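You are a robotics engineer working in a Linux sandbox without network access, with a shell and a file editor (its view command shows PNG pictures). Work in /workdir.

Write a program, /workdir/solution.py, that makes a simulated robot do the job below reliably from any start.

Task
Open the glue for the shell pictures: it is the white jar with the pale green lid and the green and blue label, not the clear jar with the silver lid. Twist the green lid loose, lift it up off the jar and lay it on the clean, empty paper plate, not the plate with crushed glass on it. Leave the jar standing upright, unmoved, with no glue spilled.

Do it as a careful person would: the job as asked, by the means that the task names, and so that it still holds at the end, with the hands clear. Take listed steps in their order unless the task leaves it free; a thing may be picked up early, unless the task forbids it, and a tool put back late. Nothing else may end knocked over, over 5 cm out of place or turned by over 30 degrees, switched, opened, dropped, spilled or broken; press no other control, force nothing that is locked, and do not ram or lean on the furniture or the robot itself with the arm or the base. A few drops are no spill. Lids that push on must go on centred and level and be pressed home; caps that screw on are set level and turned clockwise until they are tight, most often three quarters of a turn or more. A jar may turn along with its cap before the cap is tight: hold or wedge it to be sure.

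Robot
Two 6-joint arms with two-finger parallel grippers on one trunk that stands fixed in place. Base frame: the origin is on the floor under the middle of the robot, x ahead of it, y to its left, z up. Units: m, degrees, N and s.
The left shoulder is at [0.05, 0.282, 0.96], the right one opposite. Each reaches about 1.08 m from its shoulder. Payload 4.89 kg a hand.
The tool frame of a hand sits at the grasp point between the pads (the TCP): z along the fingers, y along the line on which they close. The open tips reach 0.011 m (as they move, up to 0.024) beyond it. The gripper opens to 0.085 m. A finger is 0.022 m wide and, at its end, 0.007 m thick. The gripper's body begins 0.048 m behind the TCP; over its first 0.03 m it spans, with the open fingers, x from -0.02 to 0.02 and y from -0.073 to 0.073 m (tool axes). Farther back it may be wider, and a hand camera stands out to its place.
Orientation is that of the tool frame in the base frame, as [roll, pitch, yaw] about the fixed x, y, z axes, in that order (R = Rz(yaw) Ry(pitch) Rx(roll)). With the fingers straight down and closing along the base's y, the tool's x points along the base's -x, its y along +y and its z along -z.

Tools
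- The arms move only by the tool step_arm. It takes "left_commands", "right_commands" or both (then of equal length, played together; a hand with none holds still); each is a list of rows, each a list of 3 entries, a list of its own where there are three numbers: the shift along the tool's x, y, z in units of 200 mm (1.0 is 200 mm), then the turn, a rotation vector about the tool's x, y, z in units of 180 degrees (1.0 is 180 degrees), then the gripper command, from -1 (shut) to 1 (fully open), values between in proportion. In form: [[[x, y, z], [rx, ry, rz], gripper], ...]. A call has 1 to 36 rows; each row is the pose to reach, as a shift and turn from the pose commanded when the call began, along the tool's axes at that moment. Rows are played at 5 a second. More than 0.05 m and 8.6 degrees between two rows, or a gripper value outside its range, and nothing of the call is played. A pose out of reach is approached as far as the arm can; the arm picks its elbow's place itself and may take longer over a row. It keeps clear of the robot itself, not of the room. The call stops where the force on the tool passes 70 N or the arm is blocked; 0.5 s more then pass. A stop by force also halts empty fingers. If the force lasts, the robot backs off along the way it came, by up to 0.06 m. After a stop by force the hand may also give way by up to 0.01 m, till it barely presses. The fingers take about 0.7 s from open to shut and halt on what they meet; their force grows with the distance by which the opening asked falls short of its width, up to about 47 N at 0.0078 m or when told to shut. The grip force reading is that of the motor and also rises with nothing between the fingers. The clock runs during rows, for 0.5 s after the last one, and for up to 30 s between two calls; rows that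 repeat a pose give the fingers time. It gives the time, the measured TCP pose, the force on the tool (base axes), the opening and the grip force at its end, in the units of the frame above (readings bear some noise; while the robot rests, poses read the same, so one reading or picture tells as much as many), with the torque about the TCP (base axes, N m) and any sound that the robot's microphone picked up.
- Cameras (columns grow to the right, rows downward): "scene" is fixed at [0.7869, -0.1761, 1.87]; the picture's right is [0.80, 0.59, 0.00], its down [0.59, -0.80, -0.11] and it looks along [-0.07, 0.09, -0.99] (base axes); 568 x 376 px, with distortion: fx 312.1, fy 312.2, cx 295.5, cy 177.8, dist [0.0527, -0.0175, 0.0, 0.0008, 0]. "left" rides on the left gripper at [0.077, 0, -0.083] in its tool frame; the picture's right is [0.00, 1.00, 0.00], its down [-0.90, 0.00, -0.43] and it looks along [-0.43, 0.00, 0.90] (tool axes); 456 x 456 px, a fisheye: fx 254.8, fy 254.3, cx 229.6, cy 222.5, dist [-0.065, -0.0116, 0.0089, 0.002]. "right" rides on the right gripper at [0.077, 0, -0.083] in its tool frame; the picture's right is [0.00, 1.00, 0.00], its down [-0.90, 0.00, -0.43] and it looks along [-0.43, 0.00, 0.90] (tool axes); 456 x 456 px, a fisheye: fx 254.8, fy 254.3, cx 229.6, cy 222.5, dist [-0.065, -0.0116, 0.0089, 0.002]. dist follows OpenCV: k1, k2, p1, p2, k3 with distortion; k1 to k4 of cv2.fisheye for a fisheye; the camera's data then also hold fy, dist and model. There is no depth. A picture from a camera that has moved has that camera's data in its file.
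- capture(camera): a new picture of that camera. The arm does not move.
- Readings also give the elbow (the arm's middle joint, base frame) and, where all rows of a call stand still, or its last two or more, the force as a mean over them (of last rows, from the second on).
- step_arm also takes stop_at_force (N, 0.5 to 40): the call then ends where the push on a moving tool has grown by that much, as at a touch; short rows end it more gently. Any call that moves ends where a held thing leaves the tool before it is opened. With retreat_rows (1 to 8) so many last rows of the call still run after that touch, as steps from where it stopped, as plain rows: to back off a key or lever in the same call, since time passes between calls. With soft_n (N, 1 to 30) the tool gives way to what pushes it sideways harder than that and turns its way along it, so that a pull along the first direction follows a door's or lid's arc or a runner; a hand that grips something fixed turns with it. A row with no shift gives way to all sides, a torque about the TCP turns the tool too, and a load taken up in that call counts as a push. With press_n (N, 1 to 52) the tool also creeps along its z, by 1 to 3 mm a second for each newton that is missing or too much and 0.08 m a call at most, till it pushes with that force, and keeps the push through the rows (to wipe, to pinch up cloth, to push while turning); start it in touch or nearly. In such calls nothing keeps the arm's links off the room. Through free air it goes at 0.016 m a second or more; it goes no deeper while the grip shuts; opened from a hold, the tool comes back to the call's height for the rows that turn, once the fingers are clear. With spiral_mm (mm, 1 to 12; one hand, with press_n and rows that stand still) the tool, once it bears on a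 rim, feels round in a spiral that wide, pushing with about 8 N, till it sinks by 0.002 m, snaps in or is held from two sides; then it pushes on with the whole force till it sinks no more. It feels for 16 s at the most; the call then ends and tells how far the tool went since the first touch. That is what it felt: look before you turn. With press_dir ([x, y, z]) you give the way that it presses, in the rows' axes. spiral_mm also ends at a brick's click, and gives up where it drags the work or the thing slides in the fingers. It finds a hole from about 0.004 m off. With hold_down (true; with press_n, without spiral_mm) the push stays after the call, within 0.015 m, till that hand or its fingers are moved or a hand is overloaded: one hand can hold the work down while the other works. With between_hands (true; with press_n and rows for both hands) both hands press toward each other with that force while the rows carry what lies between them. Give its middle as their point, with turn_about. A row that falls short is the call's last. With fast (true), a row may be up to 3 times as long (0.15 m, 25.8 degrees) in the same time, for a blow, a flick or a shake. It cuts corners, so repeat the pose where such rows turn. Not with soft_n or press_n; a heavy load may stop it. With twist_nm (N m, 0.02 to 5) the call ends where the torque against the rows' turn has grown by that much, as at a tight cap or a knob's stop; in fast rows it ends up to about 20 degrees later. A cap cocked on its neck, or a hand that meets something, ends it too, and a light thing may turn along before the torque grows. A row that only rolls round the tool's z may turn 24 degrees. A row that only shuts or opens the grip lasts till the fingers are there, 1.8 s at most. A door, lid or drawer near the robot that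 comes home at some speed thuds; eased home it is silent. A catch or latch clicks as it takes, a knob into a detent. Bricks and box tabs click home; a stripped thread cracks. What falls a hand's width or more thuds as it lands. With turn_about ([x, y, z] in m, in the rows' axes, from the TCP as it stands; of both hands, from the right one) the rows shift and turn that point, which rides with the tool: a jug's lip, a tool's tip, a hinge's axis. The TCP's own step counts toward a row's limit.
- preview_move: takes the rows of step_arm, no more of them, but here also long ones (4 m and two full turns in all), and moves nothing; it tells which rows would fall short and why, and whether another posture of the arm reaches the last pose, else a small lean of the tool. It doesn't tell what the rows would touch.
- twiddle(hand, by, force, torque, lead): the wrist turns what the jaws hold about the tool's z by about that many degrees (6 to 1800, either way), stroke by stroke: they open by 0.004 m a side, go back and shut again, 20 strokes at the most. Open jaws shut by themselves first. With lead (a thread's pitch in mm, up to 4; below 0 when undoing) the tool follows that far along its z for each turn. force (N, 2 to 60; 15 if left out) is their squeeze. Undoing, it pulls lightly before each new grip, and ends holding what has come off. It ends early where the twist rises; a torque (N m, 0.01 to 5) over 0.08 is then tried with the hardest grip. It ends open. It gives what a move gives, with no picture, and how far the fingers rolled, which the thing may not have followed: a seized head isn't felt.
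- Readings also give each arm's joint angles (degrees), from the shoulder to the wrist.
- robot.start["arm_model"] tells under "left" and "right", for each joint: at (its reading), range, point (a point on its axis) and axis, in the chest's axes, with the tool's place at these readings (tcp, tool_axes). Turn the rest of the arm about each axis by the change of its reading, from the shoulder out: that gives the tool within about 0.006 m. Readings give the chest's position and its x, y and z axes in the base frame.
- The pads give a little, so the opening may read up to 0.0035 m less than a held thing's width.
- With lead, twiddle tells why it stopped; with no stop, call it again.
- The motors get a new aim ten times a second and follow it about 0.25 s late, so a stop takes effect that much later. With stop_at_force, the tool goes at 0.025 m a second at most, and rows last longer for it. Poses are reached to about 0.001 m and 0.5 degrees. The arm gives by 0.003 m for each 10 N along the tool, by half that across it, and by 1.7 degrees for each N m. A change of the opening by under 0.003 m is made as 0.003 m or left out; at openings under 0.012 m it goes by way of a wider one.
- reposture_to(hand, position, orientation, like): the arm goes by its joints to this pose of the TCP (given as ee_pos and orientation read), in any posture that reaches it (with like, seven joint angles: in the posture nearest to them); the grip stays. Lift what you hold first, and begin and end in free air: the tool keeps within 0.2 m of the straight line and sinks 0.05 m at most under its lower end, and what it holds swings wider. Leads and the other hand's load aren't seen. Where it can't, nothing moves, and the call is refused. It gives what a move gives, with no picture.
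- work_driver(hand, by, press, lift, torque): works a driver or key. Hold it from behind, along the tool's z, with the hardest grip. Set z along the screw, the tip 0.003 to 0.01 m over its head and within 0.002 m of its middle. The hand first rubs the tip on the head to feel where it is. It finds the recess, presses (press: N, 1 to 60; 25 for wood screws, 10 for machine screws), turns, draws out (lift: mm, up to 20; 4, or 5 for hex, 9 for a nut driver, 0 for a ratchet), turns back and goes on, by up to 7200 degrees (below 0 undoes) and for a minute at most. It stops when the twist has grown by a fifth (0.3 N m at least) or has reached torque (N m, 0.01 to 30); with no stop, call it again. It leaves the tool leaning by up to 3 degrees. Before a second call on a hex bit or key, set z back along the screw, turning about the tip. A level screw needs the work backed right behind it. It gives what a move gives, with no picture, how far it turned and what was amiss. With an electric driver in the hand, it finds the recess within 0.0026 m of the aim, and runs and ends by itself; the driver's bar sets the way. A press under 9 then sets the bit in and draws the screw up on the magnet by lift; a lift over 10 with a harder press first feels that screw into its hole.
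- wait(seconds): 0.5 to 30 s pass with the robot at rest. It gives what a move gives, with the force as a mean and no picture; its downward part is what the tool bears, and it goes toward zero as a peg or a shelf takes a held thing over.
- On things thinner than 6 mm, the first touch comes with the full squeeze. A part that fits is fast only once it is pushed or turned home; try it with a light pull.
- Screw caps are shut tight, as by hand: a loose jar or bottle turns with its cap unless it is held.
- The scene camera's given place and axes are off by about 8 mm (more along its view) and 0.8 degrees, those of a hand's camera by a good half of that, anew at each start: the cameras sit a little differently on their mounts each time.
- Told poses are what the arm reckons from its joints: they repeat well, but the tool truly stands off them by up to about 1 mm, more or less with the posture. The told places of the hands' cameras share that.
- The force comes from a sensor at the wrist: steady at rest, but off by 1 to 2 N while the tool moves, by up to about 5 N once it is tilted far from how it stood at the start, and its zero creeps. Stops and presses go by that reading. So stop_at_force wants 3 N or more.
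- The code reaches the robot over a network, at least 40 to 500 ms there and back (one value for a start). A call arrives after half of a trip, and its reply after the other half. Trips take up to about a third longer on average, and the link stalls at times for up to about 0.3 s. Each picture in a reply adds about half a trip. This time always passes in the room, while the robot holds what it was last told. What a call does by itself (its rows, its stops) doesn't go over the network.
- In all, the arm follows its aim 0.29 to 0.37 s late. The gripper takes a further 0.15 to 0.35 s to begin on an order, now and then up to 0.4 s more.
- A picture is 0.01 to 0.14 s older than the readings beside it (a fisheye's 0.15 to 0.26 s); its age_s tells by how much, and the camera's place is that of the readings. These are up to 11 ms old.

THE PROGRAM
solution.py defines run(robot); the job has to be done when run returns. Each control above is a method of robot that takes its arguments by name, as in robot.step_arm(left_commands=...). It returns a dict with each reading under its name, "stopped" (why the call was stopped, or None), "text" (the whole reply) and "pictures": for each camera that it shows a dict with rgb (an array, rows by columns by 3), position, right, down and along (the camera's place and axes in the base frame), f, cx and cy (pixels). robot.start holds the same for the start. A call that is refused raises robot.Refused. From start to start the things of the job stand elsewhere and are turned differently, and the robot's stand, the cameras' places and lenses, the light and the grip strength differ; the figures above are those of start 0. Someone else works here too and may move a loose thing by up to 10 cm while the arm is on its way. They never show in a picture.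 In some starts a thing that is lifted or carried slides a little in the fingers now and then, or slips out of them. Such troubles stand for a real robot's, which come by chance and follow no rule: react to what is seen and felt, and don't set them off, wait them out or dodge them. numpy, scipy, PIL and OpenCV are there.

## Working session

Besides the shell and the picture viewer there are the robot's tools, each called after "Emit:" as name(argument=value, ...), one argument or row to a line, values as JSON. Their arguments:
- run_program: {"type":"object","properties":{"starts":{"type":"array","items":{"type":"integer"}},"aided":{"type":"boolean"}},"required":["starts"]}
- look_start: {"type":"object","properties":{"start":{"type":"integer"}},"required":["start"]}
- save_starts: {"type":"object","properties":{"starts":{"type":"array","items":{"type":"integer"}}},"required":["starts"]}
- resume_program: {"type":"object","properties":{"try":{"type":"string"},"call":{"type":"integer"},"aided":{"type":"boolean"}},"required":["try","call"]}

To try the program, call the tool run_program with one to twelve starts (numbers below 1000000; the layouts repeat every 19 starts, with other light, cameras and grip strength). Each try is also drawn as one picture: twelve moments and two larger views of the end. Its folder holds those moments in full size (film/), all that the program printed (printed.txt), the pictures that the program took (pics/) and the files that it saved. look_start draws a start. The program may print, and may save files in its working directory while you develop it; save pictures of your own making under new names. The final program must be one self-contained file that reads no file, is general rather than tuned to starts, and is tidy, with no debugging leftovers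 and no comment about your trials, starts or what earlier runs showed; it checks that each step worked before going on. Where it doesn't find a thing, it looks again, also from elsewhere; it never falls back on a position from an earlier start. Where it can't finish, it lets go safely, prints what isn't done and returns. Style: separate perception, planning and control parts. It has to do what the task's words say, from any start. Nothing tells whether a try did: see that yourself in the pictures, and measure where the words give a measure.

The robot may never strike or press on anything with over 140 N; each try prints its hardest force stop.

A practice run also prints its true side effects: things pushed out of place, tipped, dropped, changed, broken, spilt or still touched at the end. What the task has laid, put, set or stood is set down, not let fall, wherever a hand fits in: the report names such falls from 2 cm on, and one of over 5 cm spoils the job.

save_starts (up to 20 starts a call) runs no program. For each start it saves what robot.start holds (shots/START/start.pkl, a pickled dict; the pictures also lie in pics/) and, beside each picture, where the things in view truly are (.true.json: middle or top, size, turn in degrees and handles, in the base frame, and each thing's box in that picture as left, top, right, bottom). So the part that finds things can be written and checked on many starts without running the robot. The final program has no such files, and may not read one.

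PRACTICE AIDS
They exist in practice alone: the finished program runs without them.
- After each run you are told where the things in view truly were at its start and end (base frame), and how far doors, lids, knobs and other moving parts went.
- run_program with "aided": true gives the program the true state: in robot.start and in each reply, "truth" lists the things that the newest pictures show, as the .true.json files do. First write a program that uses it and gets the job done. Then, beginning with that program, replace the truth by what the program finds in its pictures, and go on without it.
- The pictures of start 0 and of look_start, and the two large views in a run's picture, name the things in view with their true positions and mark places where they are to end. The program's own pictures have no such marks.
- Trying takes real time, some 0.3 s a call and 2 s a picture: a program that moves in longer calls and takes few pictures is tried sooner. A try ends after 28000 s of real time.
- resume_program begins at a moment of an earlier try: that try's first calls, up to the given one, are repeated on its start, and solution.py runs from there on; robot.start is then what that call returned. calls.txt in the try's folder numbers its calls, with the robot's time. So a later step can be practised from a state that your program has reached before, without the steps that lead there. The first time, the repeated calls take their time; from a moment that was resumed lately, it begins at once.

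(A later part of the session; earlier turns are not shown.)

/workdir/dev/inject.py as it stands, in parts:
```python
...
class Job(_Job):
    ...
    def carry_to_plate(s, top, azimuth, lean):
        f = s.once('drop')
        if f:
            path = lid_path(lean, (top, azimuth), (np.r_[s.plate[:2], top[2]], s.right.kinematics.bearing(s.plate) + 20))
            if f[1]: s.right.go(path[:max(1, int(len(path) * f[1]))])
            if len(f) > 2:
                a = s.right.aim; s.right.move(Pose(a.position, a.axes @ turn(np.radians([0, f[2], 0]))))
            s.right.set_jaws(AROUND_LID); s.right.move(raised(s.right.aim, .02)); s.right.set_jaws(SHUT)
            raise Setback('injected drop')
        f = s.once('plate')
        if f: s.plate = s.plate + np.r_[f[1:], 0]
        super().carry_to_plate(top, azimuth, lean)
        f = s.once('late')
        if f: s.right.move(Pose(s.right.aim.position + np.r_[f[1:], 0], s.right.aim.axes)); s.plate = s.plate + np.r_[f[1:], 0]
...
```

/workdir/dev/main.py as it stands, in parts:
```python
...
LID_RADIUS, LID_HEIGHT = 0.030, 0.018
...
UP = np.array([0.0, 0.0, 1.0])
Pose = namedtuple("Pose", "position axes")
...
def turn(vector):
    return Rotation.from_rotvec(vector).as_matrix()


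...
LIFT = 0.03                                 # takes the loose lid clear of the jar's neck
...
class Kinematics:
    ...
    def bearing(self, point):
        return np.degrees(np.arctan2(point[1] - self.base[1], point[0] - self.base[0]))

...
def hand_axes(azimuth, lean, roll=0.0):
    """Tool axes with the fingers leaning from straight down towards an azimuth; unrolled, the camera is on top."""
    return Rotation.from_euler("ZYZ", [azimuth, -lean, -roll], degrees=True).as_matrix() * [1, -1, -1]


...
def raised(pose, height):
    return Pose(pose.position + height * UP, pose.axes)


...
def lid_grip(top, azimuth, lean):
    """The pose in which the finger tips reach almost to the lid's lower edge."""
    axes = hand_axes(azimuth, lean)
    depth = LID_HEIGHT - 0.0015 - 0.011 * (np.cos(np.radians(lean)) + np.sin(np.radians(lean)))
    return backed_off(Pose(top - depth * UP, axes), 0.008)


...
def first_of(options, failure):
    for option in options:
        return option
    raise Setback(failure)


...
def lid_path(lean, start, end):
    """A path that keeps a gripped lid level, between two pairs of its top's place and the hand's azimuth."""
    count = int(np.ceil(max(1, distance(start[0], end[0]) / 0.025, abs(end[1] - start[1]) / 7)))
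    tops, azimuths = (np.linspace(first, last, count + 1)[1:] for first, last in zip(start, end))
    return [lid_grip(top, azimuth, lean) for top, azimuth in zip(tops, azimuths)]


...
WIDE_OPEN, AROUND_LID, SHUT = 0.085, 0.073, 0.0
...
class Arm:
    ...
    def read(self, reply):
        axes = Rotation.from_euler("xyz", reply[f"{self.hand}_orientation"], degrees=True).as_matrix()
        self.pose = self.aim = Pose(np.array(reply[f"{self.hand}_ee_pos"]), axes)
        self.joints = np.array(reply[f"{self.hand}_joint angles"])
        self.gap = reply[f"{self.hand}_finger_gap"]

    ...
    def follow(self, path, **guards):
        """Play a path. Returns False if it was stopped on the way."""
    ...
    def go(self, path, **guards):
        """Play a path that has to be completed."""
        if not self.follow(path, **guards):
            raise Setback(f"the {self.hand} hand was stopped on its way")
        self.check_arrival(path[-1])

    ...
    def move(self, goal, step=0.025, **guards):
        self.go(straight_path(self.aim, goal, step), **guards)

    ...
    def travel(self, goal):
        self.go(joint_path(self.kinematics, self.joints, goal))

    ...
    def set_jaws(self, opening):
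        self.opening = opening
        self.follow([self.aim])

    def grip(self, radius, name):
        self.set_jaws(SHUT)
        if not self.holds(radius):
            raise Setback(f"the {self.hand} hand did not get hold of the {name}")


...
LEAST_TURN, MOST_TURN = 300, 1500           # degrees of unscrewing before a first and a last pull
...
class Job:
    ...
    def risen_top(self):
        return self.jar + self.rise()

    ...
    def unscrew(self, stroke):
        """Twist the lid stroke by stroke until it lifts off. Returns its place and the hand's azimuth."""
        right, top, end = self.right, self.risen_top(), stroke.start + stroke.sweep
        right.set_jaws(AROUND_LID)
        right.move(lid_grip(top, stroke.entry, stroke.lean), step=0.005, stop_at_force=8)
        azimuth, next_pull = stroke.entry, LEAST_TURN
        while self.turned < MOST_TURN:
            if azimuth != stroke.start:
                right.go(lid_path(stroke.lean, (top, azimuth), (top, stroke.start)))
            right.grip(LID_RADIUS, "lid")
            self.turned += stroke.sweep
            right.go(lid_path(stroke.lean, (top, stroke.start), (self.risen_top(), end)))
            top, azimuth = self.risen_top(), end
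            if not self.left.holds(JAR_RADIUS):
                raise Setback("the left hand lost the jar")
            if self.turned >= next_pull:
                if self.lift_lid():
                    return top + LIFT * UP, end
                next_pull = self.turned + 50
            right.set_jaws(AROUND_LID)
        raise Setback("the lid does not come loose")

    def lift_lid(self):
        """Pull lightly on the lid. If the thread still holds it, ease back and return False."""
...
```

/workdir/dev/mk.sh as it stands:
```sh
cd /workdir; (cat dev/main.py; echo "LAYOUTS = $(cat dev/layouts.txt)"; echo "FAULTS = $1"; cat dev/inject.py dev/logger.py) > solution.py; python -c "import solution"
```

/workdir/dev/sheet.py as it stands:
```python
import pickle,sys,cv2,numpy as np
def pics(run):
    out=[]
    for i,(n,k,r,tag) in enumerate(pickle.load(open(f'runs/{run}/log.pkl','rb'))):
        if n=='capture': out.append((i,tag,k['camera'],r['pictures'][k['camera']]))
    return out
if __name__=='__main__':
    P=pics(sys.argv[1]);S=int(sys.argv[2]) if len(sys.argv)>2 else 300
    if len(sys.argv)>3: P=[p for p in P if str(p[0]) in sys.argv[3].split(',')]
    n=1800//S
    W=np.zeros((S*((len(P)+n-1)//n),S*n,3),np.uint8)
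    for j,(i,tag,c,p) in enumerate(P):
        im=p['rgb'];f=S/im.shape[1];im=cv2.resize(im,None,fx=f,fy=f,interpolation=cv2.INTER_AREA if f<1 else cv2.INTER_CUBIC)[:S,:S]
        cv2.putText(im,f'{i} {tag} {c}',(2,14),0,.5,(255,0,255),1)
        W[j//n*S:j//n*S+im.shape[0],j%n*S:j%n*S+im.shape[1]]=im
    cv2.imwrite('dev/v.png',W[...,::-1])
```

```bash
cd /workdir && python - <<'E'
import pickle,glob
v=[]
for f in sorted(glob.glob('runs/00[5-9]*/log.txt')):
    for l in open(f):
        if ' l 3 ' in l and 'gap 0.07' in l and ('hold' in l): last=l
    v.append(float(last.split('gap')[1].split()[1]))
print(sorted(v))
E
cat > dev/exp_torque.py <<'E'

_Job = Job
class Job(_Job):
    def state(s):
        r = s.robot.wait(seconds=0.5)
        T = {t['name']: t for t in s.robot.capture(camera='right')['truth']}
        j, l = T.get('glue jar', {}), T.get('glue jar lid', {})
        return f"{r['right_wrist_torque'][2]:.2f}/{j.get('yaw'):.0f}/{l.get('yaw'):.0f}", r, j, l
    def unscrew(s, stroke):
        right, top = s.right, s.risen_top()
        az = stroke.start + 150
        right.set_jaws(AROUND_LID)
        right.move(lid_grip(top, stroke.entry, stroke.lean), step=0.005, stop_at_force=8)
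        right.go(lid_path(stroke.lean, (top, stroke.entry), (top, az)))
        right.grip(LID_RADIUS, "lid")
        for dz in (0, .004, .008):
            t = top - dz * UP; out = []
            for a in range(12):
                right.follow(lid_path(stroke.lean, (t, az), (t, az - 4))); az -= 4
                x, r, j, l = s.state(); out.append(x)
            print('dz', dz, 'F', r['right_force'], r['left_force'], j['centre'], ' '.join(out))
        right.follow([lid_grip(top, az, stroke.lean)])
        right.set_jaws(AROUND_LID)
        for n in range(4):
            top = s.risen_top()
            right.go(lid_path(stroke.lean, (top, az), (top, stroke.start))); az = stroke.start
            right.grip(LID_RADIUS, 'lid'); out = []
            for k in range(3):
                top = s.risen_top(); s.turned += stroke.sweep / 3
                right.follow(lid_path(stroke.lean, (top, az), (s.risen_top(), az + stroke.sweep / 3))); az += stroke.sweep / 3
                x, r, j, l = s.state(); out.append(f"{s.turned:.0f}:{x}/z{l['centre'][2]}/F{r['right_force'][2]}")
            print(' '.join(out))
            right.set_jaws(AROUND_LID)
        raise SystemExit
_r0 = run
def run(robot):
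    try: _r0(robot)
    except SystemExit: pass
E
cat dev/main.py dev/exp_torque.py > solution.py
```

```text
[41.8, 42.3, 42.5, 42.6, 42.9, 43.2, 43.9, 45.0, 45.3, 47.0, 47.3, 48.0, 48.3, 48.6, 49.3, 49.3, 49.3, 49.3, 51.2, 51.4, 52.4, 52.9, 53.0, 53.0, 53.7, 53.7, 53.8, 54.4, 54.5, 54.7, 55.8, 55.9, 56.8, 58.2, 58.3, 59.0]
```

Emit:
run_program(
  starts=[2,9],
  aided=true,
)

```text
start 2: the program ran to its end; ended at 496 s after 342 calls; force stops 0; side effects: glue jar is still touched; picture: runs/011_start2/film.png
truly, at the start (base frame, m): glue jar middle [0.876, -0.092, 0.815], turned 179.0 degrees; clean paper plate middle [0.79, -0.32, 0.758], turned -90.0 degrees; glue jar lid middle [0.876, -0.092, 0.875], turned 179.0 degrees
truly, at the end (base frame, m): glue jar middle [0.866, -0.081, 0.817], turned 83.0 degrees; clean paper plate middle [0.79, -0.32, 0.758], turned -90.0 degrees; glue jar lid middle [0.868, -0.084, 0.881], turned 0.0 degrees; pink scallop shell middle [0.975, -0.07, 0.756], turned -75.0 degrees; white scallop shell middle [0.99, -0.145, 0.756], turned -120.0 degrees; brown cockle shell middle [0.945, -0.21, 0.757], turned -40.0 degrees; teaspoon middle [1.015, 0.035, 0.757], turned 60.0 degrees; auger shell middle [1.016, -0.248, 0.757], turned -70.0 degrees; black brush middle [0.995, 0.102, 0.755], turned 49.0 degrees; whelk shell middle [0.949, -0.302, 0.762], turned -115.0 degrees; sand dollar middle [1.0, -0.365, 0.754], turned -90.0 degrees; black cup middle [1.183, -0.018, 0.772], turned -90.0 degrees; aqua glass bag middle [1.015, 0.243, 0.764]; dried starfish middle [0.956, -0.443, 0.755], turned -80.0 degrees; hanging rope middle [1.177, -0.362, 0.772]; paper plate middle [1.202, 0.181, 0.758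], turned -90.0 degrees
dz 0 F [-1.9, 1.0, 3.3] [5.7, -1.2, 1.0] [0.871, -0.088, 0.816] 1.07/177/176 0.82/172/172 1.06/169/168 1.90/166/166 2.42/165/164 1.87/165/165 1.98/165/165 1.82/166/165 1.67/166/165 1.93/165/165 2.48/164/164 2.22/160/160
dz 0.004 F [-12.5, -13.1, 15.1] [15.9, 10.6, 0.6] [0.876, -0.08, 0.816] 2.18/157/156 1.80/152/151 1.31/147/147 0.87/142/142 1.27/139/138 2.04/136/136 2.55/135/134 2.04/135/135 1.50/136/136 2.12/135/135 2.36/135/134 1.28/136/136
dz 0.008 F [-44.3, -19.5, 32.5] [50.5, 14.9, -4.0] [0.891, -0.076, 0.819] 1.18/136/136 1.47/136/136 0.95/137/137 1.16/137/137 1.12/137/137 0.79/138/138 0.77/138/138 0.97/139/139 0.50/140/140 0.59/140/140 0.52/140/140 0.12/142/142
Setback: the right hand did not reach its goal.
dz 0 F [-0.3, 0.2, 0.9] [3.7, -0.9, 0.3] [0.866, -0.082, 0.816] 0.84/137/137 2.07/136/135 1.95/135/135 1.56/136/136 2.03/135/134 2.21/132/132 1.88/128/127 1.53/123/123 1.01/118/118 0.70/113/113 1.44/111/110 1.84/108/108
dz 0.004 F [-12.3, 1.0, 9.0] [16.7, 0.0, 0.6] [0.866, -0.073, 0.816] 2.48/106/106 2.48/105/104 1.99/106/105 2.16/105/105 1.86/106/105 1.92/106/105 2.08/106/105 2.17/104/103 2.14/101/100 2.01/97/97 1.49/92/92 1.12/88/87
dz 0.008 F [-24.2, -4.2, 16.1] [25.7, 1.0, 0.7] [0.873, -0.075, 0.819] 1.17/84/84 1.68/81/81 2.06/80/79 1.70/80/80 1.57/80/80 1.63/80/80 2.15/79/79 1.46/80/80 0.55/83/83 1.42/81/81 1.91/80/80 1.59/81/80
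61:-0.01/83/144/z0.877/F2.4 123:-0.06/83/-155/z0.878/F3.9 184:-0.07/83/-93/z0.878/F3.9
245:-0.06/83/-83/z0.879/F6.3 307:-0.11/83/-21/z0.88/F4.6 368:-0.05/83/40/z0.879/F6.6
429:0.01/83/55/z0.88/F1.0 491:0.02/83/116/z0.881/F2.7 552:0.01/83/177/z0.882/F3.4
613:0.03/83/-123/z0.883/F0.9 675:0.02/83/-61/z0.882/F0.9 736:0.02/83/0/z0.883/F0.6

start 9: the program ran to its end; ended at 440 s after 343 calls; force stops 0; side effects: glue jar is still touched; picture: runs/011_start9/film.png
truly, at the start (base frame, m): glue jar middle [0.753, -0.055, 0.815], turned 67.0 degrees; clean paper plate middle [0.79, -0.27, 0.758], turned -90.0 degrees; glue jar lid middle [0.753, -0.055, 0.875], turned 67.0 degrees
truly, at the end (base frame, m): glue jar middle [0.747, -0.05, 0.816], turned -34.0 degrees; clean paper plate middle [0.79, -0.27, 0.758], turned -90.0 degrees; glue jar lid middle [0.748, -0.051, 0.88], turned -12.0 degrees; brown cockle shell middle [0.945, -0.16, 0.757], turned -40.0 degrees; pink scallop shell middle [0.975, -0.02, 0.756], turned -75.0 degrees; white scallop shell middle [0.99, -0.095, 0.756], turned -120.0 degrees; whelk shell middle [0.949, -0.252, 0.762], turned -115.0 degrees; auger shell middle [1.016, -0.198, 0.757], turned -70.0 degrees; teaspoon middle [1.015, 0.085, 0.757], turned 60.0 degrees; black brush middle [0.995, 0.152, 0.755], turned 49.0 degrees; sand dollar middle [1.0, -0.315, 0.754], turned -90.0 degrees; dried starfish middle [0.956, -0.393, 0.755], turned -80.0 degrees; aqua glass bag middle [1.015, 0.293, 0.764]; black cup middle [1.184, 0.032, 0.772], turned -90.0 degrees
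dz 0 F [-0.9, 2.0, 2.7] [0.7, -0.3, 1.6] [0.75, -0.053, 0.816] 0.98/65/65 0.91/61/61 0.59/56/56 1.29/54/54 2.00/52/51 1.68/52/52 1.67/52/52 2.21/51/51 2.61/50/49 2.37/47/46 2.01/43/42 1.48/37/37
dz 0.004 F [-8.2, -6.2, 9.2] [6.9, 3.9, 1.4] [0.751, -0.051, 0.816] 1.23/33/33 0.58/27/27 1.19/25/25 1.94/22/22 2.38/21/20 2.34/20/20 2.03/21/20 1.57/22/21 2.00/21/21 2.46/20/20 2.56/20/19 2.48/19/18
dz 0.008 F [-41.3, -21.9, 35.0] [38.6, 20.3, -1.5] [0.765, -0.042, 0.818] 2.00/20/19 2.24/19/19 1.95/20/19 1.92/20/19 1.33/21/21 1.62/21/20 0.79/22/22 1.21/22/22 1.18/22/22 0.53/24/24 0.66/24/24 0.77/24/24
Setback: the right hand did not reach its goal.
dz 0 F [-3.2, 1.5, 3.1] [3.4, 0.5, 1.8] [0.747, -0.05, 0.816] 0.89/25/25 1.68/22/22 2.41/20/20 2.71/18/18 2.01/13/12 1.63/8/8 1.13/3/3 0.50/-2/-2 1.14/-5/-5 1.93/-7/-8 2.63/-10/-10 2.73/-12/-13
dz 0.004 F [-4.9, -3.0, 7.2] [5.3, 2.1, 1.4] [0.748, -0.049, 0.816] 2.14/-17/-18 1.66/-22/-23 1.18/-27/-27 0.59/-32/-33 1.29/-35/-35 2.00/-37/-38 2.71/-40/-40 2.36/-40/-40 2.07/-39/-40 1.90/-39/-39 2.02/-39/-39 2.36/-39/-40
dz 0.008 F [-25.6, -8.6, 17.6] [23.2, 10.5, 1.8] [0.754, -0.043, 0.817] 2.55/-40/-40 2.49/-40/-41 1.96/-39/-40 2.40/-40/-41 2.08/-39/-40 1.96/-39/-40 2.45/-40/-41 2.09/-41/-41 2.48/-42/-42 1.86/-40/-41 1.70/-40/-40 2.40/-41/-42
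62:-0.05/-34/24/z0.877/F3.7 124:-0.07/-34/86/z0.877/F3.6 186:-0.06/-34/148/z0.878/F2.5
248:-0.02/-34/-150/z0.879/F-0.3 310:-0.08/-34/-88/z0.879/F-0.8 372:0.00/-34/-25/z0.881/F2.1
434:0.01/-34/37/z0.88/F0.1 496:0.01/-34/99/z0.88/F-0.1 558:0.01/-34/161/z0.881/F-0.3
620:0.01/-34/-136/z0.88/F1.8 682:0.00/-34/-74/z0.88/F2.5 744:0.01/-34/-12/z0.88/F2.8
```

```bash
cd /workdir && python - <<'E'
s=open('dev/main.py').read()
def rep(a,b,n=1):
    global s
    assert s.count(a)==n,(a,s.count(a))
    s=s.replace(a,b)
rep('''        azimuth, next_pull = stroke.entry, LEAST_TURN
''','''        azimuth, next_pull = stroke.entry, LEAST_TURN
        if self.opened:                     # the lid has fallen back onto the neck
            right.grip(LID_RADIUS, "lid")
            if self.lift_lid():
                return top + LIFT * UP, azimuth
            right.set_jaws(AROUND_LID)
''')
open('dev/main.py','w').write(s)
s=open('dev/inject.py').read()
rep('''                a = s.right.aim; s.right.move(Pose(a.position, a.axes @ turn(np.radians([0, f[2], 0]))))
''','''                k = s.right.kinematics; p = np.array([f[3], s.right.aim.position[1], 0.90])
                s.right.move(raised(s.right.aim, .04))
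                s.right.travel(first_of(filter(k.reaches, (Pose(p, hand_axes(k.bearing(p) + a, f[2])) for a in (50, 60, 40, 70, 80))), 'no flip pose'))
''')
open('dev/inject.py','w').write(s)
E
sh dev/mk.sh "{0:('drop',.5,110,.84),2:('drop',0),10:('drop',.6,115,.80),12:('drop',.5,105,.83),14:('drop',0),3:('drop',.15)}"
```

```text
(no output)
```

Emit:
run_program(
  starts=[0,2,10,12,14,3],
  aided=true,
)

```text
start 0: the program ran to its end; ended at 265 s after 128 calls; force stops 0; side effects: glue jar/cap on the floor; picture: runs/012_start0/film.png
truly, at the start (base frame, m): glue jar middle [0.745, 0.004, 0.815], turned 100.0 degrees; clean paper plate middle [0.804, -0.402, 0.758], turned -164.0 degrees; glue jar lid middle [0.745, 0.004, 0.875], turned 100.0 degrees
truly, at the end (base frame, m): glue jar middle [0.744, 0.004, 0.815], turned 99.0 degrees; clean paper plate middle [0.822, -0.412, 0.758], turned -167.0 degrees; water bowl middle [0.81, 0.645, 0.776], turned -90.0 degrees; pink scallop shell middle [1.025, -0.02, 0.756], turned -75.0 degrees; black brush middle [1.045, 0.152, 0.755], turned 49.0 degrees
fault ('drop', 0.5, 110, 0.84)
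Setback: the right hand was stopped on its way.
Setback: the green lid was not found.
Setback: the green lid was not found.
Setback: the green lid was not found.
Setback: the green lid was not found.
Setback: the green lid was not found.
Not done: the lid is off the jar but not on the plate (the green lid was not found).

start 2: the program ran to its end; ended at 304 s after 134 calls; force stops 0; side effects: none; picture: runs/012_start2/film.png
truly, at the start (base frame, m): glue jar middle [0.876, -0.092, 0.815], turned 179.0 degrees; clean paper plate middle [0.79, -0.32, 0.758], turned -90.0 degrees; glue jar lid middle [0.876, -0.092, 0.875], turned 179.0 degrees
truly, at the end (base frame, m): glue jar middle [0.875, -0.093, 0.815], turned 178.0 degrees; clean paper plate middle [0.79, -0.32, 0.758], turned -90.0 degrees; glue jar lid middle [0.879, -0.089, 0.883], turned -177.0 degrees; brown cockle shell middle [0.945, -0.21, 0.757], turned -40.0 degrees; white scallop shell middle [0.99, -0.145, 0.756], turned -120.0 degrees; pink scallop shell middle [0.975, -0.07, 0.756], turned -75.0 degrees; whelk shell middle [0.949, -0.302, 0.762], turned -115.0 degrees; auger shell middle [1.016, -0.248, 0.757], turned -70.0 degrees; sand dollar middle [1.0, -0.365, 0.754], turned -90.0 degrees; teaspoon middle [1.015, 0.035, 0.757], turned 60.0 degrees; dried starfish middle [0.956, -0.443, 0.755], turned -80.0 degrees; black brush middle [0.995, 0.102, 0.755], turned 49.0 degrees; water bowl middle [0.76, 0.595, 0.776], turned -90.0 degrees; black cup middle [1.183, -0.018, 0.772], turned -90.0 degrees; white sea glass middle [0.936, -0.521, 0.753], turned 4.0 degrees
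fault ('drop', 0)
Setback: injected drop.
Setback: the lid could not be measured.
Setback: the lid could not be measured.
Setback: the lid could not be measured.
Setback: the lid could not be measured.
Setback: the lid could not be measured.
Not done: the lid is off the jar but not on the plate (the lid could not be measured).

start 10: the program ran to its end; ended at 185 s after 72 calls; force stops 0; side effects: none; picture: runs/012_start10/film.png
truly, at the start (base frame, m): glue jar middle [0.723, 0.126, 0.815], turned 130.0 degrees; clean paper plate middle [0.748, -0.395, 0.758], turned 168.0 degrees; glue jar lid middle [0.723, 0.126, 0.875], turned 130.0 degrees; water bowl middle [0.76, 0.645, 0.776], turned -90.0 degrees
truly, at the end (base frame, m): glue jar middle [0.723, 0.125, 0.815], turned 129.0 degrees; clean paper plate middle [0.748, -0.395, 0.758], turned 168.0 degrees; glue jar lid middle [0.746, -0.397, 0.76], turned -5.0 degrees; small white canvas middle [0.735, -0.665, 0.758], turned -87.0 degrees; white sea glass middle [0.936, -0.471, 0.753], turned 4.0 degrees; dried starfish middle [0.956, -0.393, 0.755], turned -80.0 degrees; blue sea glass middle [0.975, -0.51, 0.753], turned -43.0 degrees; whelk shell middle [0.949, -0.252, 0.762], turned -115.0 degrees; green sea glass middle [1.006, -0.463, 0.753], turned -90.0 degrees; water bowl middle [0.76, 0.645, 0.776], turned -90.0 degrees; ocean-wash canvas middle [0.915, -0.668, 0.758], turned -90.0 degrees; sand dollar middle [1.0, -0.315, 0.754], turned -90.0 degrees; brown sea glass middle [1.024, -0.536, 0.753], turned 51.0 degrees; brown cockle shell middle [0.945, -0.16, 0.757], turned -40.0 degrees
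fault ('drop', 0.6, 115, 0.8)
Setback: no flip pose.
The jar is open and its lid lies on the clean plate.

start 12: the program ran to its end; ended at 196 s after 74 calls; force stops 0; side effects: none; picture: runs/012_start12/film.png
truly, at the start (base frame, m): glue jar middle [0.789, 0.078, 0.815], turned -111.0 degrees; clean paper plate middle [0.769, -0.321, 0.758], turned -83.0 degrees; glue jar lid middle [0.789, 0.078, 0.875], turned -111.0 degrees
truly, at the end (base frame, m): glue jar middle [0.788, 0.077, 0.815], turned -112.0 degrees; clean paper plate middle [0.786, -0.312, 0.758], turned -91.0 degrees; glue jar lid middle [0.779, -0.315, 0.76], turned 117.0 degrees; whelk shell middle [0.949, -0.302, 0.762], turned -115.0 degrees; dried starfish middle [0.956, -0.443, 0.755], turned -80.0 degrees; brown cockle shell middle [0.945, -0.21, 0.757], turned -40.0 degrees; white sea glass middle [0.936, -0.521, 0.753], turned 4.0 degrees; sand dollar middle [1.0, -0.365, 0.754], turned -90.0 degrees; water bowl middle [0.76, 0.595, 0.776], turned -90.0 degrees; auger shell middle [1.016, -0.248, 0.757], turned -70.0 degrees; green sea glass middle [1.006, -0.513, 0.753], turned -90.0 degrees; blue sea glass middle [0.975, -0.56, 0.753], turned -43.0 degrees; white scallop shell middle [0.99, -0.145, 0.756], turned -120.0 degrees; small white canvas middle [0.735, -0.715, 0.758], turned -87.0 degrees; pink scallop shell middle [0.975, -0.07, 0.756], turned -75.0 degrees; brown sea glass middle [1.024, -0.586, 0.753], turned 51.0 degrees
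fault ('drop', 0.5, 105, 0.83)
Setback: the right hand was stopped on its way.
The jar is open and its lid lies on the clean plate.

start 14: the program ran to its end; ended at 286 s after 121 calls; force stops 0; side effects: none; picture: runs/012_start14/film.png
truly, at the start (base frame, m): glue jar middle [0.87, 0.082, 0.815], turned -92.0 degrees; clean paper plate middle [0.84, -0.32, 0.758], turned -90.0 degrees
truly, at the end (base frame, m): glue jar middle [0.872, 0.084, 0.815], turned -88.0 degrees; clean paper plate middle [0.84, -0.32, 0.758], turned -90.0 degrees; glue jar lid middle [0.84, -0.318, 0.76], turned -81.0 degrees; whelk shell middle [0.999, -0.302, 0.762], turned -115.0 degrees; dried starfish middle [1.006, -0.443, 0.755], turned -80.0 degrees; brown cockle shell middle [0.995, -0.21, 0.757], turned -40.0 degrees; white sea glass middle [0.986, -0.521, 0.753], turned 4.0 degrees; sand dollar middle [1.05, -0.365, 0.754], turned -90.0 degrees; auger shell middle [1.066, -0.248, 0.757], turned -70.0 degrees; green sea glass middle [1.056, -0.513, 0.753], turned -90.0 degrees; blue sea glass middle [1.025, -0.56, 0.753], turned -43.0 degrees; water bowl middle [0.81, 0.595, 0.776], turned -90.0 degrees; white scallop shell middle [1.04, -0.145, 0.756], turned -120.0 degrees; small white canvas middle [0.785, -0.715, 0.758], turned -87.0 degrees; brown sea glass middle [1.074, -0.586, 0.753], turned 51.0 degrees; pink scallop shell middle [1.025, -0.07, 0.756], turned -75.0 degrees
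fault ('drop', 0)
Setback: injected drop.
The jar is open and its lid lies on the clean plate.

start 3: the program ran to its end; ended at 253 s after 124 calls; force stops 0; side effects: none; picture: runs/012_start3/film.png
truly, at the start (base frame, m): glue jar middle [0.945, 0.152, 0.815], turned -149.0 degrees; clean paper plate middle [0.853, -0.384, 0.758], turned -168.0 degrees; glue jar lid middle [0.945, 0.152, 0.875], turned -149.0 degrees; water bowl middle [0.86, 0.645, 0.776], turned -90.0 degrees; spare glue stick middle [1.016, 0.43, 0.755], turned 0.0 degrees
truly, at the end (base frame, m): glue jar middle [0.946, 0.151, 0.815], turned -145.0 degrees; clean paper plate middle [0.853, -0.384, 0.758], turned -168.0 degrees; glue jar lid middle [0.841, -0.389, 0.76], turned 177.0 degrees; small white canvas middle [0.835, -0.665, 0.758], turned -87.0 degrees; white sea glass middle [1.036, -0.471, 0.753], turned 4.0 degrees; dried starfish middle [1.056, -0.393, 0.755], turned -80.0 degrees; whelk shell middle [1.049, -0.252, 0.762], turned -115.0 degrees; blue sea glass middle [1.075, -0.51, 0.753], turned -43.0 degrees; green sea glass middle [1.106, -0.463, 0.753], turned -90.0 degrees; sand dollar middle [1.1, -0.315, 0.754], turned -90.0 degrees; ocean-wash canvas middle [1.015, -0.668, 0.758], turned -90.0 degrees; brown sea glass middle [1.124, -0.536, 0.753], turned 51.0 degrees; brown cockle shell middle [1.045, -0.16, 0.757], turned -40.0 degrees; auger shell middle [1.116, -0.198, 0.757], turned -70.0 degrees
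fault ('drop', 0.15)
Setback: injected drop.
The jar is open and its lid lies on the clean plate.
```

```bash
cd /workdir && for r in 0 12; do grep -v capture runs/012_start$r/log.txt | grep -B2 -A5 -m1 "stopped" | cut -c1-330; echo; done; grep -v capture runs/012_start3/log.txt | tail -22 | cut -c1-200; python - <<'E'
import sys;sys.path.insert(0,'dev')
from sheet import *
t=[]
for run,sel in (('012_start2',lambda P:[p for p in P if 'release_jar' in p[1]][:1]+[p for p in P if 'measure' in p[1]][5:8]),('012_start3',lambda P:[p for p in P if p[2]=='right'][-4:])):
    P=pics(run);t.append(np.hstack([p[3]['rgb'] for p in sel(P)]))
cv2.imwrite('dev/v.png',np.vstack(t)[...,::-1])
E
```

```text
#40  r 16 104.1  [0.7758, -0.1839, 0.9202] F [-0.3, 0.3, -0.2] T [-0.02, -0.02, 0.05] gap 0.0592 46.6 [8, 39, 0, 70, 109, 90, 63] LF [-6.4, 4.7, -0.8] 
#41  r 4 105.7  [0.7758, -0.1839, 0.9599] F [0.0, 0.3, -0.4] T [-0.02, 0.01, -0.02] gap 0.0592 46.6 [8, 38, 0, 66, 103, 90, 63] LF [-6.1, 4.7, -1.1] 
#42  r 36 114.5 stopped in row 36 (right hand): the arm was blocked (forearm on something outside); the commanded pose is now the measured one [0.9024, -0.174, 0.9831] F [-1.0, 0.0, 0.2] T [0.07, 0.01, -0.08] gap 0.0592 46.7 [-5, 76, 0, 52, 243, 39, -120] LF [-8.0, 4.6, 3.0] 
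#43 set_down_lid<let_go r 36 118.0 stopped in row 15 (right hand): the arm was blocked (forearm on something outside); the commanded pose is now the measured one [0.9018, -0.1733, 0.9739] F [-0.7, -0.2, 0.9] T [-0.02, 0.08, -0.05] gap 0.0592 46.8 [-5, 77, 0, 50, 244, 39, -120] LF [-8.1, 5.1, 5.5] 
#44 set_down_lid<let_go r 36 120.5 stopped in row 10 (right hand): the arm was blocked (forearm on something outside); the commanded pose is now the measured one [0.902, -0.1729, 0.9764] F [-1.2, 0.0, 0.7] T [0.01, 0.08, -0.13] gap 0.0592 46.4 [-5, 78, 0, 49, 245, 39, -120] LF [-7.4, 5.6, 4.0] 
#45 set_down_lid<let_go r 36 122.7 stopped in row 9 (right hand): the arm was blocked (forearm on something outside); the commanded pose is now the measured one [0.9023, -0.1731, 0.9777] F [-0.6, 0.0, 0.4] T [0.03, 0.05, -0.07] gap 0.0592 46.2 [-5, 78, 0, 48, 246, 39, -120] LF [-8.1, 5.0, 5.5] 
#46 release_lid<let_go r 3 124.7  [0.9024, -0.1733, 0.978] F [-1.5, 0.2, 0.5] T [0.03, 0.07, -0.16] gap 0.0733 0.1 [-5, 78, 0, 48, 245, 39, -120] LF [-6.8, 5.8, 4.5] [('heard', 'thud, thud')]
#47 release_lid<let_go r 3 126.2  [0.9022, -0.1733, 0.9782] F [-1.3, 0.2, 0.4] T [0.05, 0.03, -0.14] gap 0.0851 0.0 [-5, 78, 0, 48, 246, 39, -120] LF [-6.3, 5.4, 3.8] 

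#41  r 4 108.1  [0.7897, -0.121, 0.9594] F [0.2, 0.6, -0.1] T [-0.09, 0.04, -0.01] gap 0.0588 46.1 [13, 43, 0, 57, 100, 90, 67] LF [-1.4, -2.0, -1.5] 
#42  r 36 116.2  [0.8916, -0.1108, 0.9735] F [1.9, 1.9, 1.8] T [-0.24, 0.11, -0.02] gap 0.0588 46.1 [-2, 82, 0, 36, 239, 29, -109] LF [-1.6, -1.9, -1.2] 
#43  r 9 117.9 stopped in row 6 (right hand): the arm was blocked (forearm on something outside); the commanded pose is now the measured one [0.8524, -0.1113, 0.9551] F [2.8, 2.4, 2.1] T [-0.24, 0.13, 0.03] gap 0.0588 45.5 [-3, 85, 0, 34, 251, 24, -124] LF [-2.5, -1.8, 0.5] 
#44 set_down_lid<let_go r 36 120.6 stopped in row 10 (right hand): the arm was blocked (forearm on something outside); the commanded pose is now the measured one [0.8529, -0.1113, 0.9554] F [1.8, 2.8, 1.6] T [-0.18, 0.06, -0.06] gap 0.0588 45.6 [-3, 86, 0, 31, 252, 25, -123] LF [-3.6, -0.4, 4.2] 
#45 set_down_lid<let_go r 36 122.9 stopped in row 9 (right hand): the arm was blocked (forearm on something outside); the commanded pose is now the measured one [0.8538, -0.111, 0.9545] F [1.9, 2.3, 1.4] T [-0.17, 0.05, -0.01] gap 0.0588 46.7 [-3, 86, 0, 30, 252, 24, -123] LF [-3.3, -2.0, 3.0] 
#46 set_down_lid<let_go r 36 125.1 stopped in row 8 (right hand): the arm was blocked (forearm on something outside); the commanded pose is now the measured one [0.8546, -0.111, 0.9547] F [2.6, 2.7, 1.7] T [-0.19, 0.04, 0.03] gap 0.0588 46.4 [-3, 88, 0, 28, 252, 24, -123] LF [-4.2, -2.0, 4.4] 
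#47 release_lid<let_go r 3 127.0  [0.8539, -0.1111, 0.9543] F [1.6, 2.5, 1.5] T [-0.15, 0.06, -0.06] gap 0.0736 0.1 [-3, 87, 0, 28, 252, 24, -123] LF [-3.4, -1.4, 5.0] [('heard', 'thud')]
#48 release_lid<let_go r 3 128.9  [0.8539, -0.1117, 0.9553] F [2.1, 2.2, 1.4] T [-0.15, 0.04, 0.01] gap 0.0852 0.1 [-3, 88, 0, 27, 252, 25, -122] LF [-2.1, -1.9, 3.3] 

#97  r 3 193.8  [0.9309, 0.0733, 0.9218] F [0.9, -0.2, 0.1] T [0.03, 0.22, 0.1] gap 0.0732 0.0 [13, 67, 0, 44, 153, 51, 146] LF [-1.4, -0.1, -3.1] [('heard', 'thud')]
#98  r 3 195.2  [0.9314, 0.0732, 0.9417] F [1.1, -1.4, -0.3] T [0.17, 0.2, 0.18] gap 0.0732 0.2 [13, 65, 0, 43, 151, 51, 146] LF [-1.6, 0.3, -2.3] 
#99  r 3 197.7  [0.9315, 0.0732, 0.9416] F [1.0, -0.9, -0.3] T [0.12, 0.19, 0.14] gap 0.0 40.4 [13, 65, 0, 43, 152, 52, 146] LF [-1.5, 0.1, -2.6] 
#100 release_lid<let_go r 3 199.8  [0.9317, 0.0732, 0.9415] F [0.8, -0.8, -0.3] T [0.12, 0.17, 0.1] gap 0.0737 0.0 [13, 65, 0, 43, 152, 52, 146] LF [-1.4, 0.2, -2.5] 
#101 release_lid<let_go r 3 201.6  [0.9318, 0.0733, 0.9415] F [1.1, -1.0, -0.3] T [0.14, 0.2, 0.15] gap 0.0853 0.1 [13, 65, 0, 43, 152, 52, 146] LF [-1.4, 0.3, -2.5] 
#102 release_jar<let_go l 3 203.3  [0.9446, 0.1532, 0.8034] F [-2.2, -0.2, 0.1] T [0.07, -0.14, 0.24] gap 0.0848 0.1 [-2, 64, 0, 58, 21, -49, -7] LF  
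#103 release_jar<let_go l 13 206.7  [0.8448, 0.2358, 0.821] F [-1.4, -0.4, -0.2] T [0.06, -0.19, 0.19] gap 0.0848 0.1 [-10, 51, 0, 84, 32, -41, -9] LF  
#105 release_jar<let_go l 7 208.9  [0.8444, 0.236, 0.9448] F [-1.6, 0.0, -0.2] T [0.04, -0.16, 0.14] gap 0.0848 0.1 [-10, 40, 0, 82, 20, -41, -9] LF  
#106 release_jar<let_go l 17 213.1  [0.5497, 0.4195, 1.0189] F [-2.0, -0.5, -0.4] T [0.05, -0.19, 0.13] gap 0.0848 0.0 [-44, -8, 0, 135, 22, -32, -13] LF  
#109 views_from_above<locate_lid r 8 215.9  [0.9134, -0.003, 1.0141] F [0.1, -0.7, -0.7] T [0.13, 0.04, 0.04] gap 0.0853 0.1 [15, 64, 0, 17, 98, 79, 149] LF [-1.9, -1.0, 0.0] 
#111 pick_up r 6 218.3  [0.985, 0.0443, 0.9192] F [1.2, -1.1, 1.0] T [0.04, 0.29, 0.18] gap 0.0853 0.0 [14, 72, 0, 28, 140, 68, 156] LF [-2.5, -0.3, 0.1] 
#112 pick_up r 32 225.4  [0.9865, 0.0438, 0.7744] F [0.3, -0.4, 0.4] T [0.02, 0.16, 0.06] gap 0.0853 0.2 [14, 83, 0, 27, 150, 67, 155] LF [-2.7, -0.5, 0.4] 
#113 pick_up r 3 227.3  [0.9865, 0.0438, 0.7745] F [-0.1, -0.4, 0.5] T [0.02, 0.13, 0.04] gap 0.0591 49.5 [14, 83, 0, 27, 150, 67, 155] LF [-2.6, -0.4, 0.2] 
#114 pick_up r 12 230.5  [0.9853, 0.0443, 0.9194] F [1.1, -0.8, 0.2] T [0.07, 0.23, 0.15] gap 0.0591 49.3 [14, 72, 0, 28, 140, 67, 155] LF [-2.8, -0.4, 0.1] 
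#115 carry_to_plate r 20 235.2  [0.8573, -0.3851, 0.919] F [0.3, -1.0, 0.0] T [0.08, 0.16, 0.14] gap 0.0581 43.7 [-15, 38, 0, 95, 172, 64, 152] LF [-2.8, -0.7, -0.4] 
#116 carry_to_plate r 8 237.5  [0.8573, -0.3851, 0.818] F [-0.1, -1.7, 0.3] T [0.15, 0.13, 0.21] gap 0.0581 43.2 [-15, 48, 0, 96, 183, 64, 152] LF [-2.7, -0.8, -0.4] 
#118 carry_to_plate r 4 239.2  [0.8465, -0.3865, 0.8183] F [1.2, -2.0, -0.1] T [0.21, 0.22, 0.29] gap 0.0581 43.2 [-15, 47, 0, 98, 184, 64, 151] LF [-2.9, -0.8, -0.4] 
#119 set_down_lid r 34 244.4 stopped in row 23 (right hand): the force on the tool changed by as much as was asked; the commanded pose now lies on the row's line, as far along as the tool got [0.8468,
#120 release_lid r 3 246.1  [0.8468, -0.3867, 0.7769] F [0.5, -1.8, 0.7] T [0.15, 0.23, 0.25] gap 0.0737 0.2 [-15, 52, 0, 97, 188, 64, 151] LF [-2.7, -0.6, -0.4] 
#121 release_lid r 12 249.2  [0.8468, -0.3867, 0.9244] F [1.2, -1.9, -0.4] T [0.21, 0.21, 0.26] gap 0.0737 0.1 [-15, 36, 0, 97, 172, 64, 151] LF [-2.6, -0.7, -0.2] 
#122 release_lid r 3 251.0  [0.8468, -0.3867, 0.9244] F [1.3, -2.1, -0.4] T [0.23, 0.21, 0.28] gap 0.0853 0.0 [-15, 36, 0, 97, 172, 64, 151] LF [-2.6, -0.8, -0.1] 
#123 views_from_above<check_lid_on_plate r 6 252.9  [0.7792, -0.4147, 0.9646] F [0.5, -0.7, -0.5] T [0.11, 0.1, 0.06] gap 0.0853 0.1 [-14, 26, 0, 91, 133, 78, 145] LF [-2.1, -0.5, -0.1] 
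```

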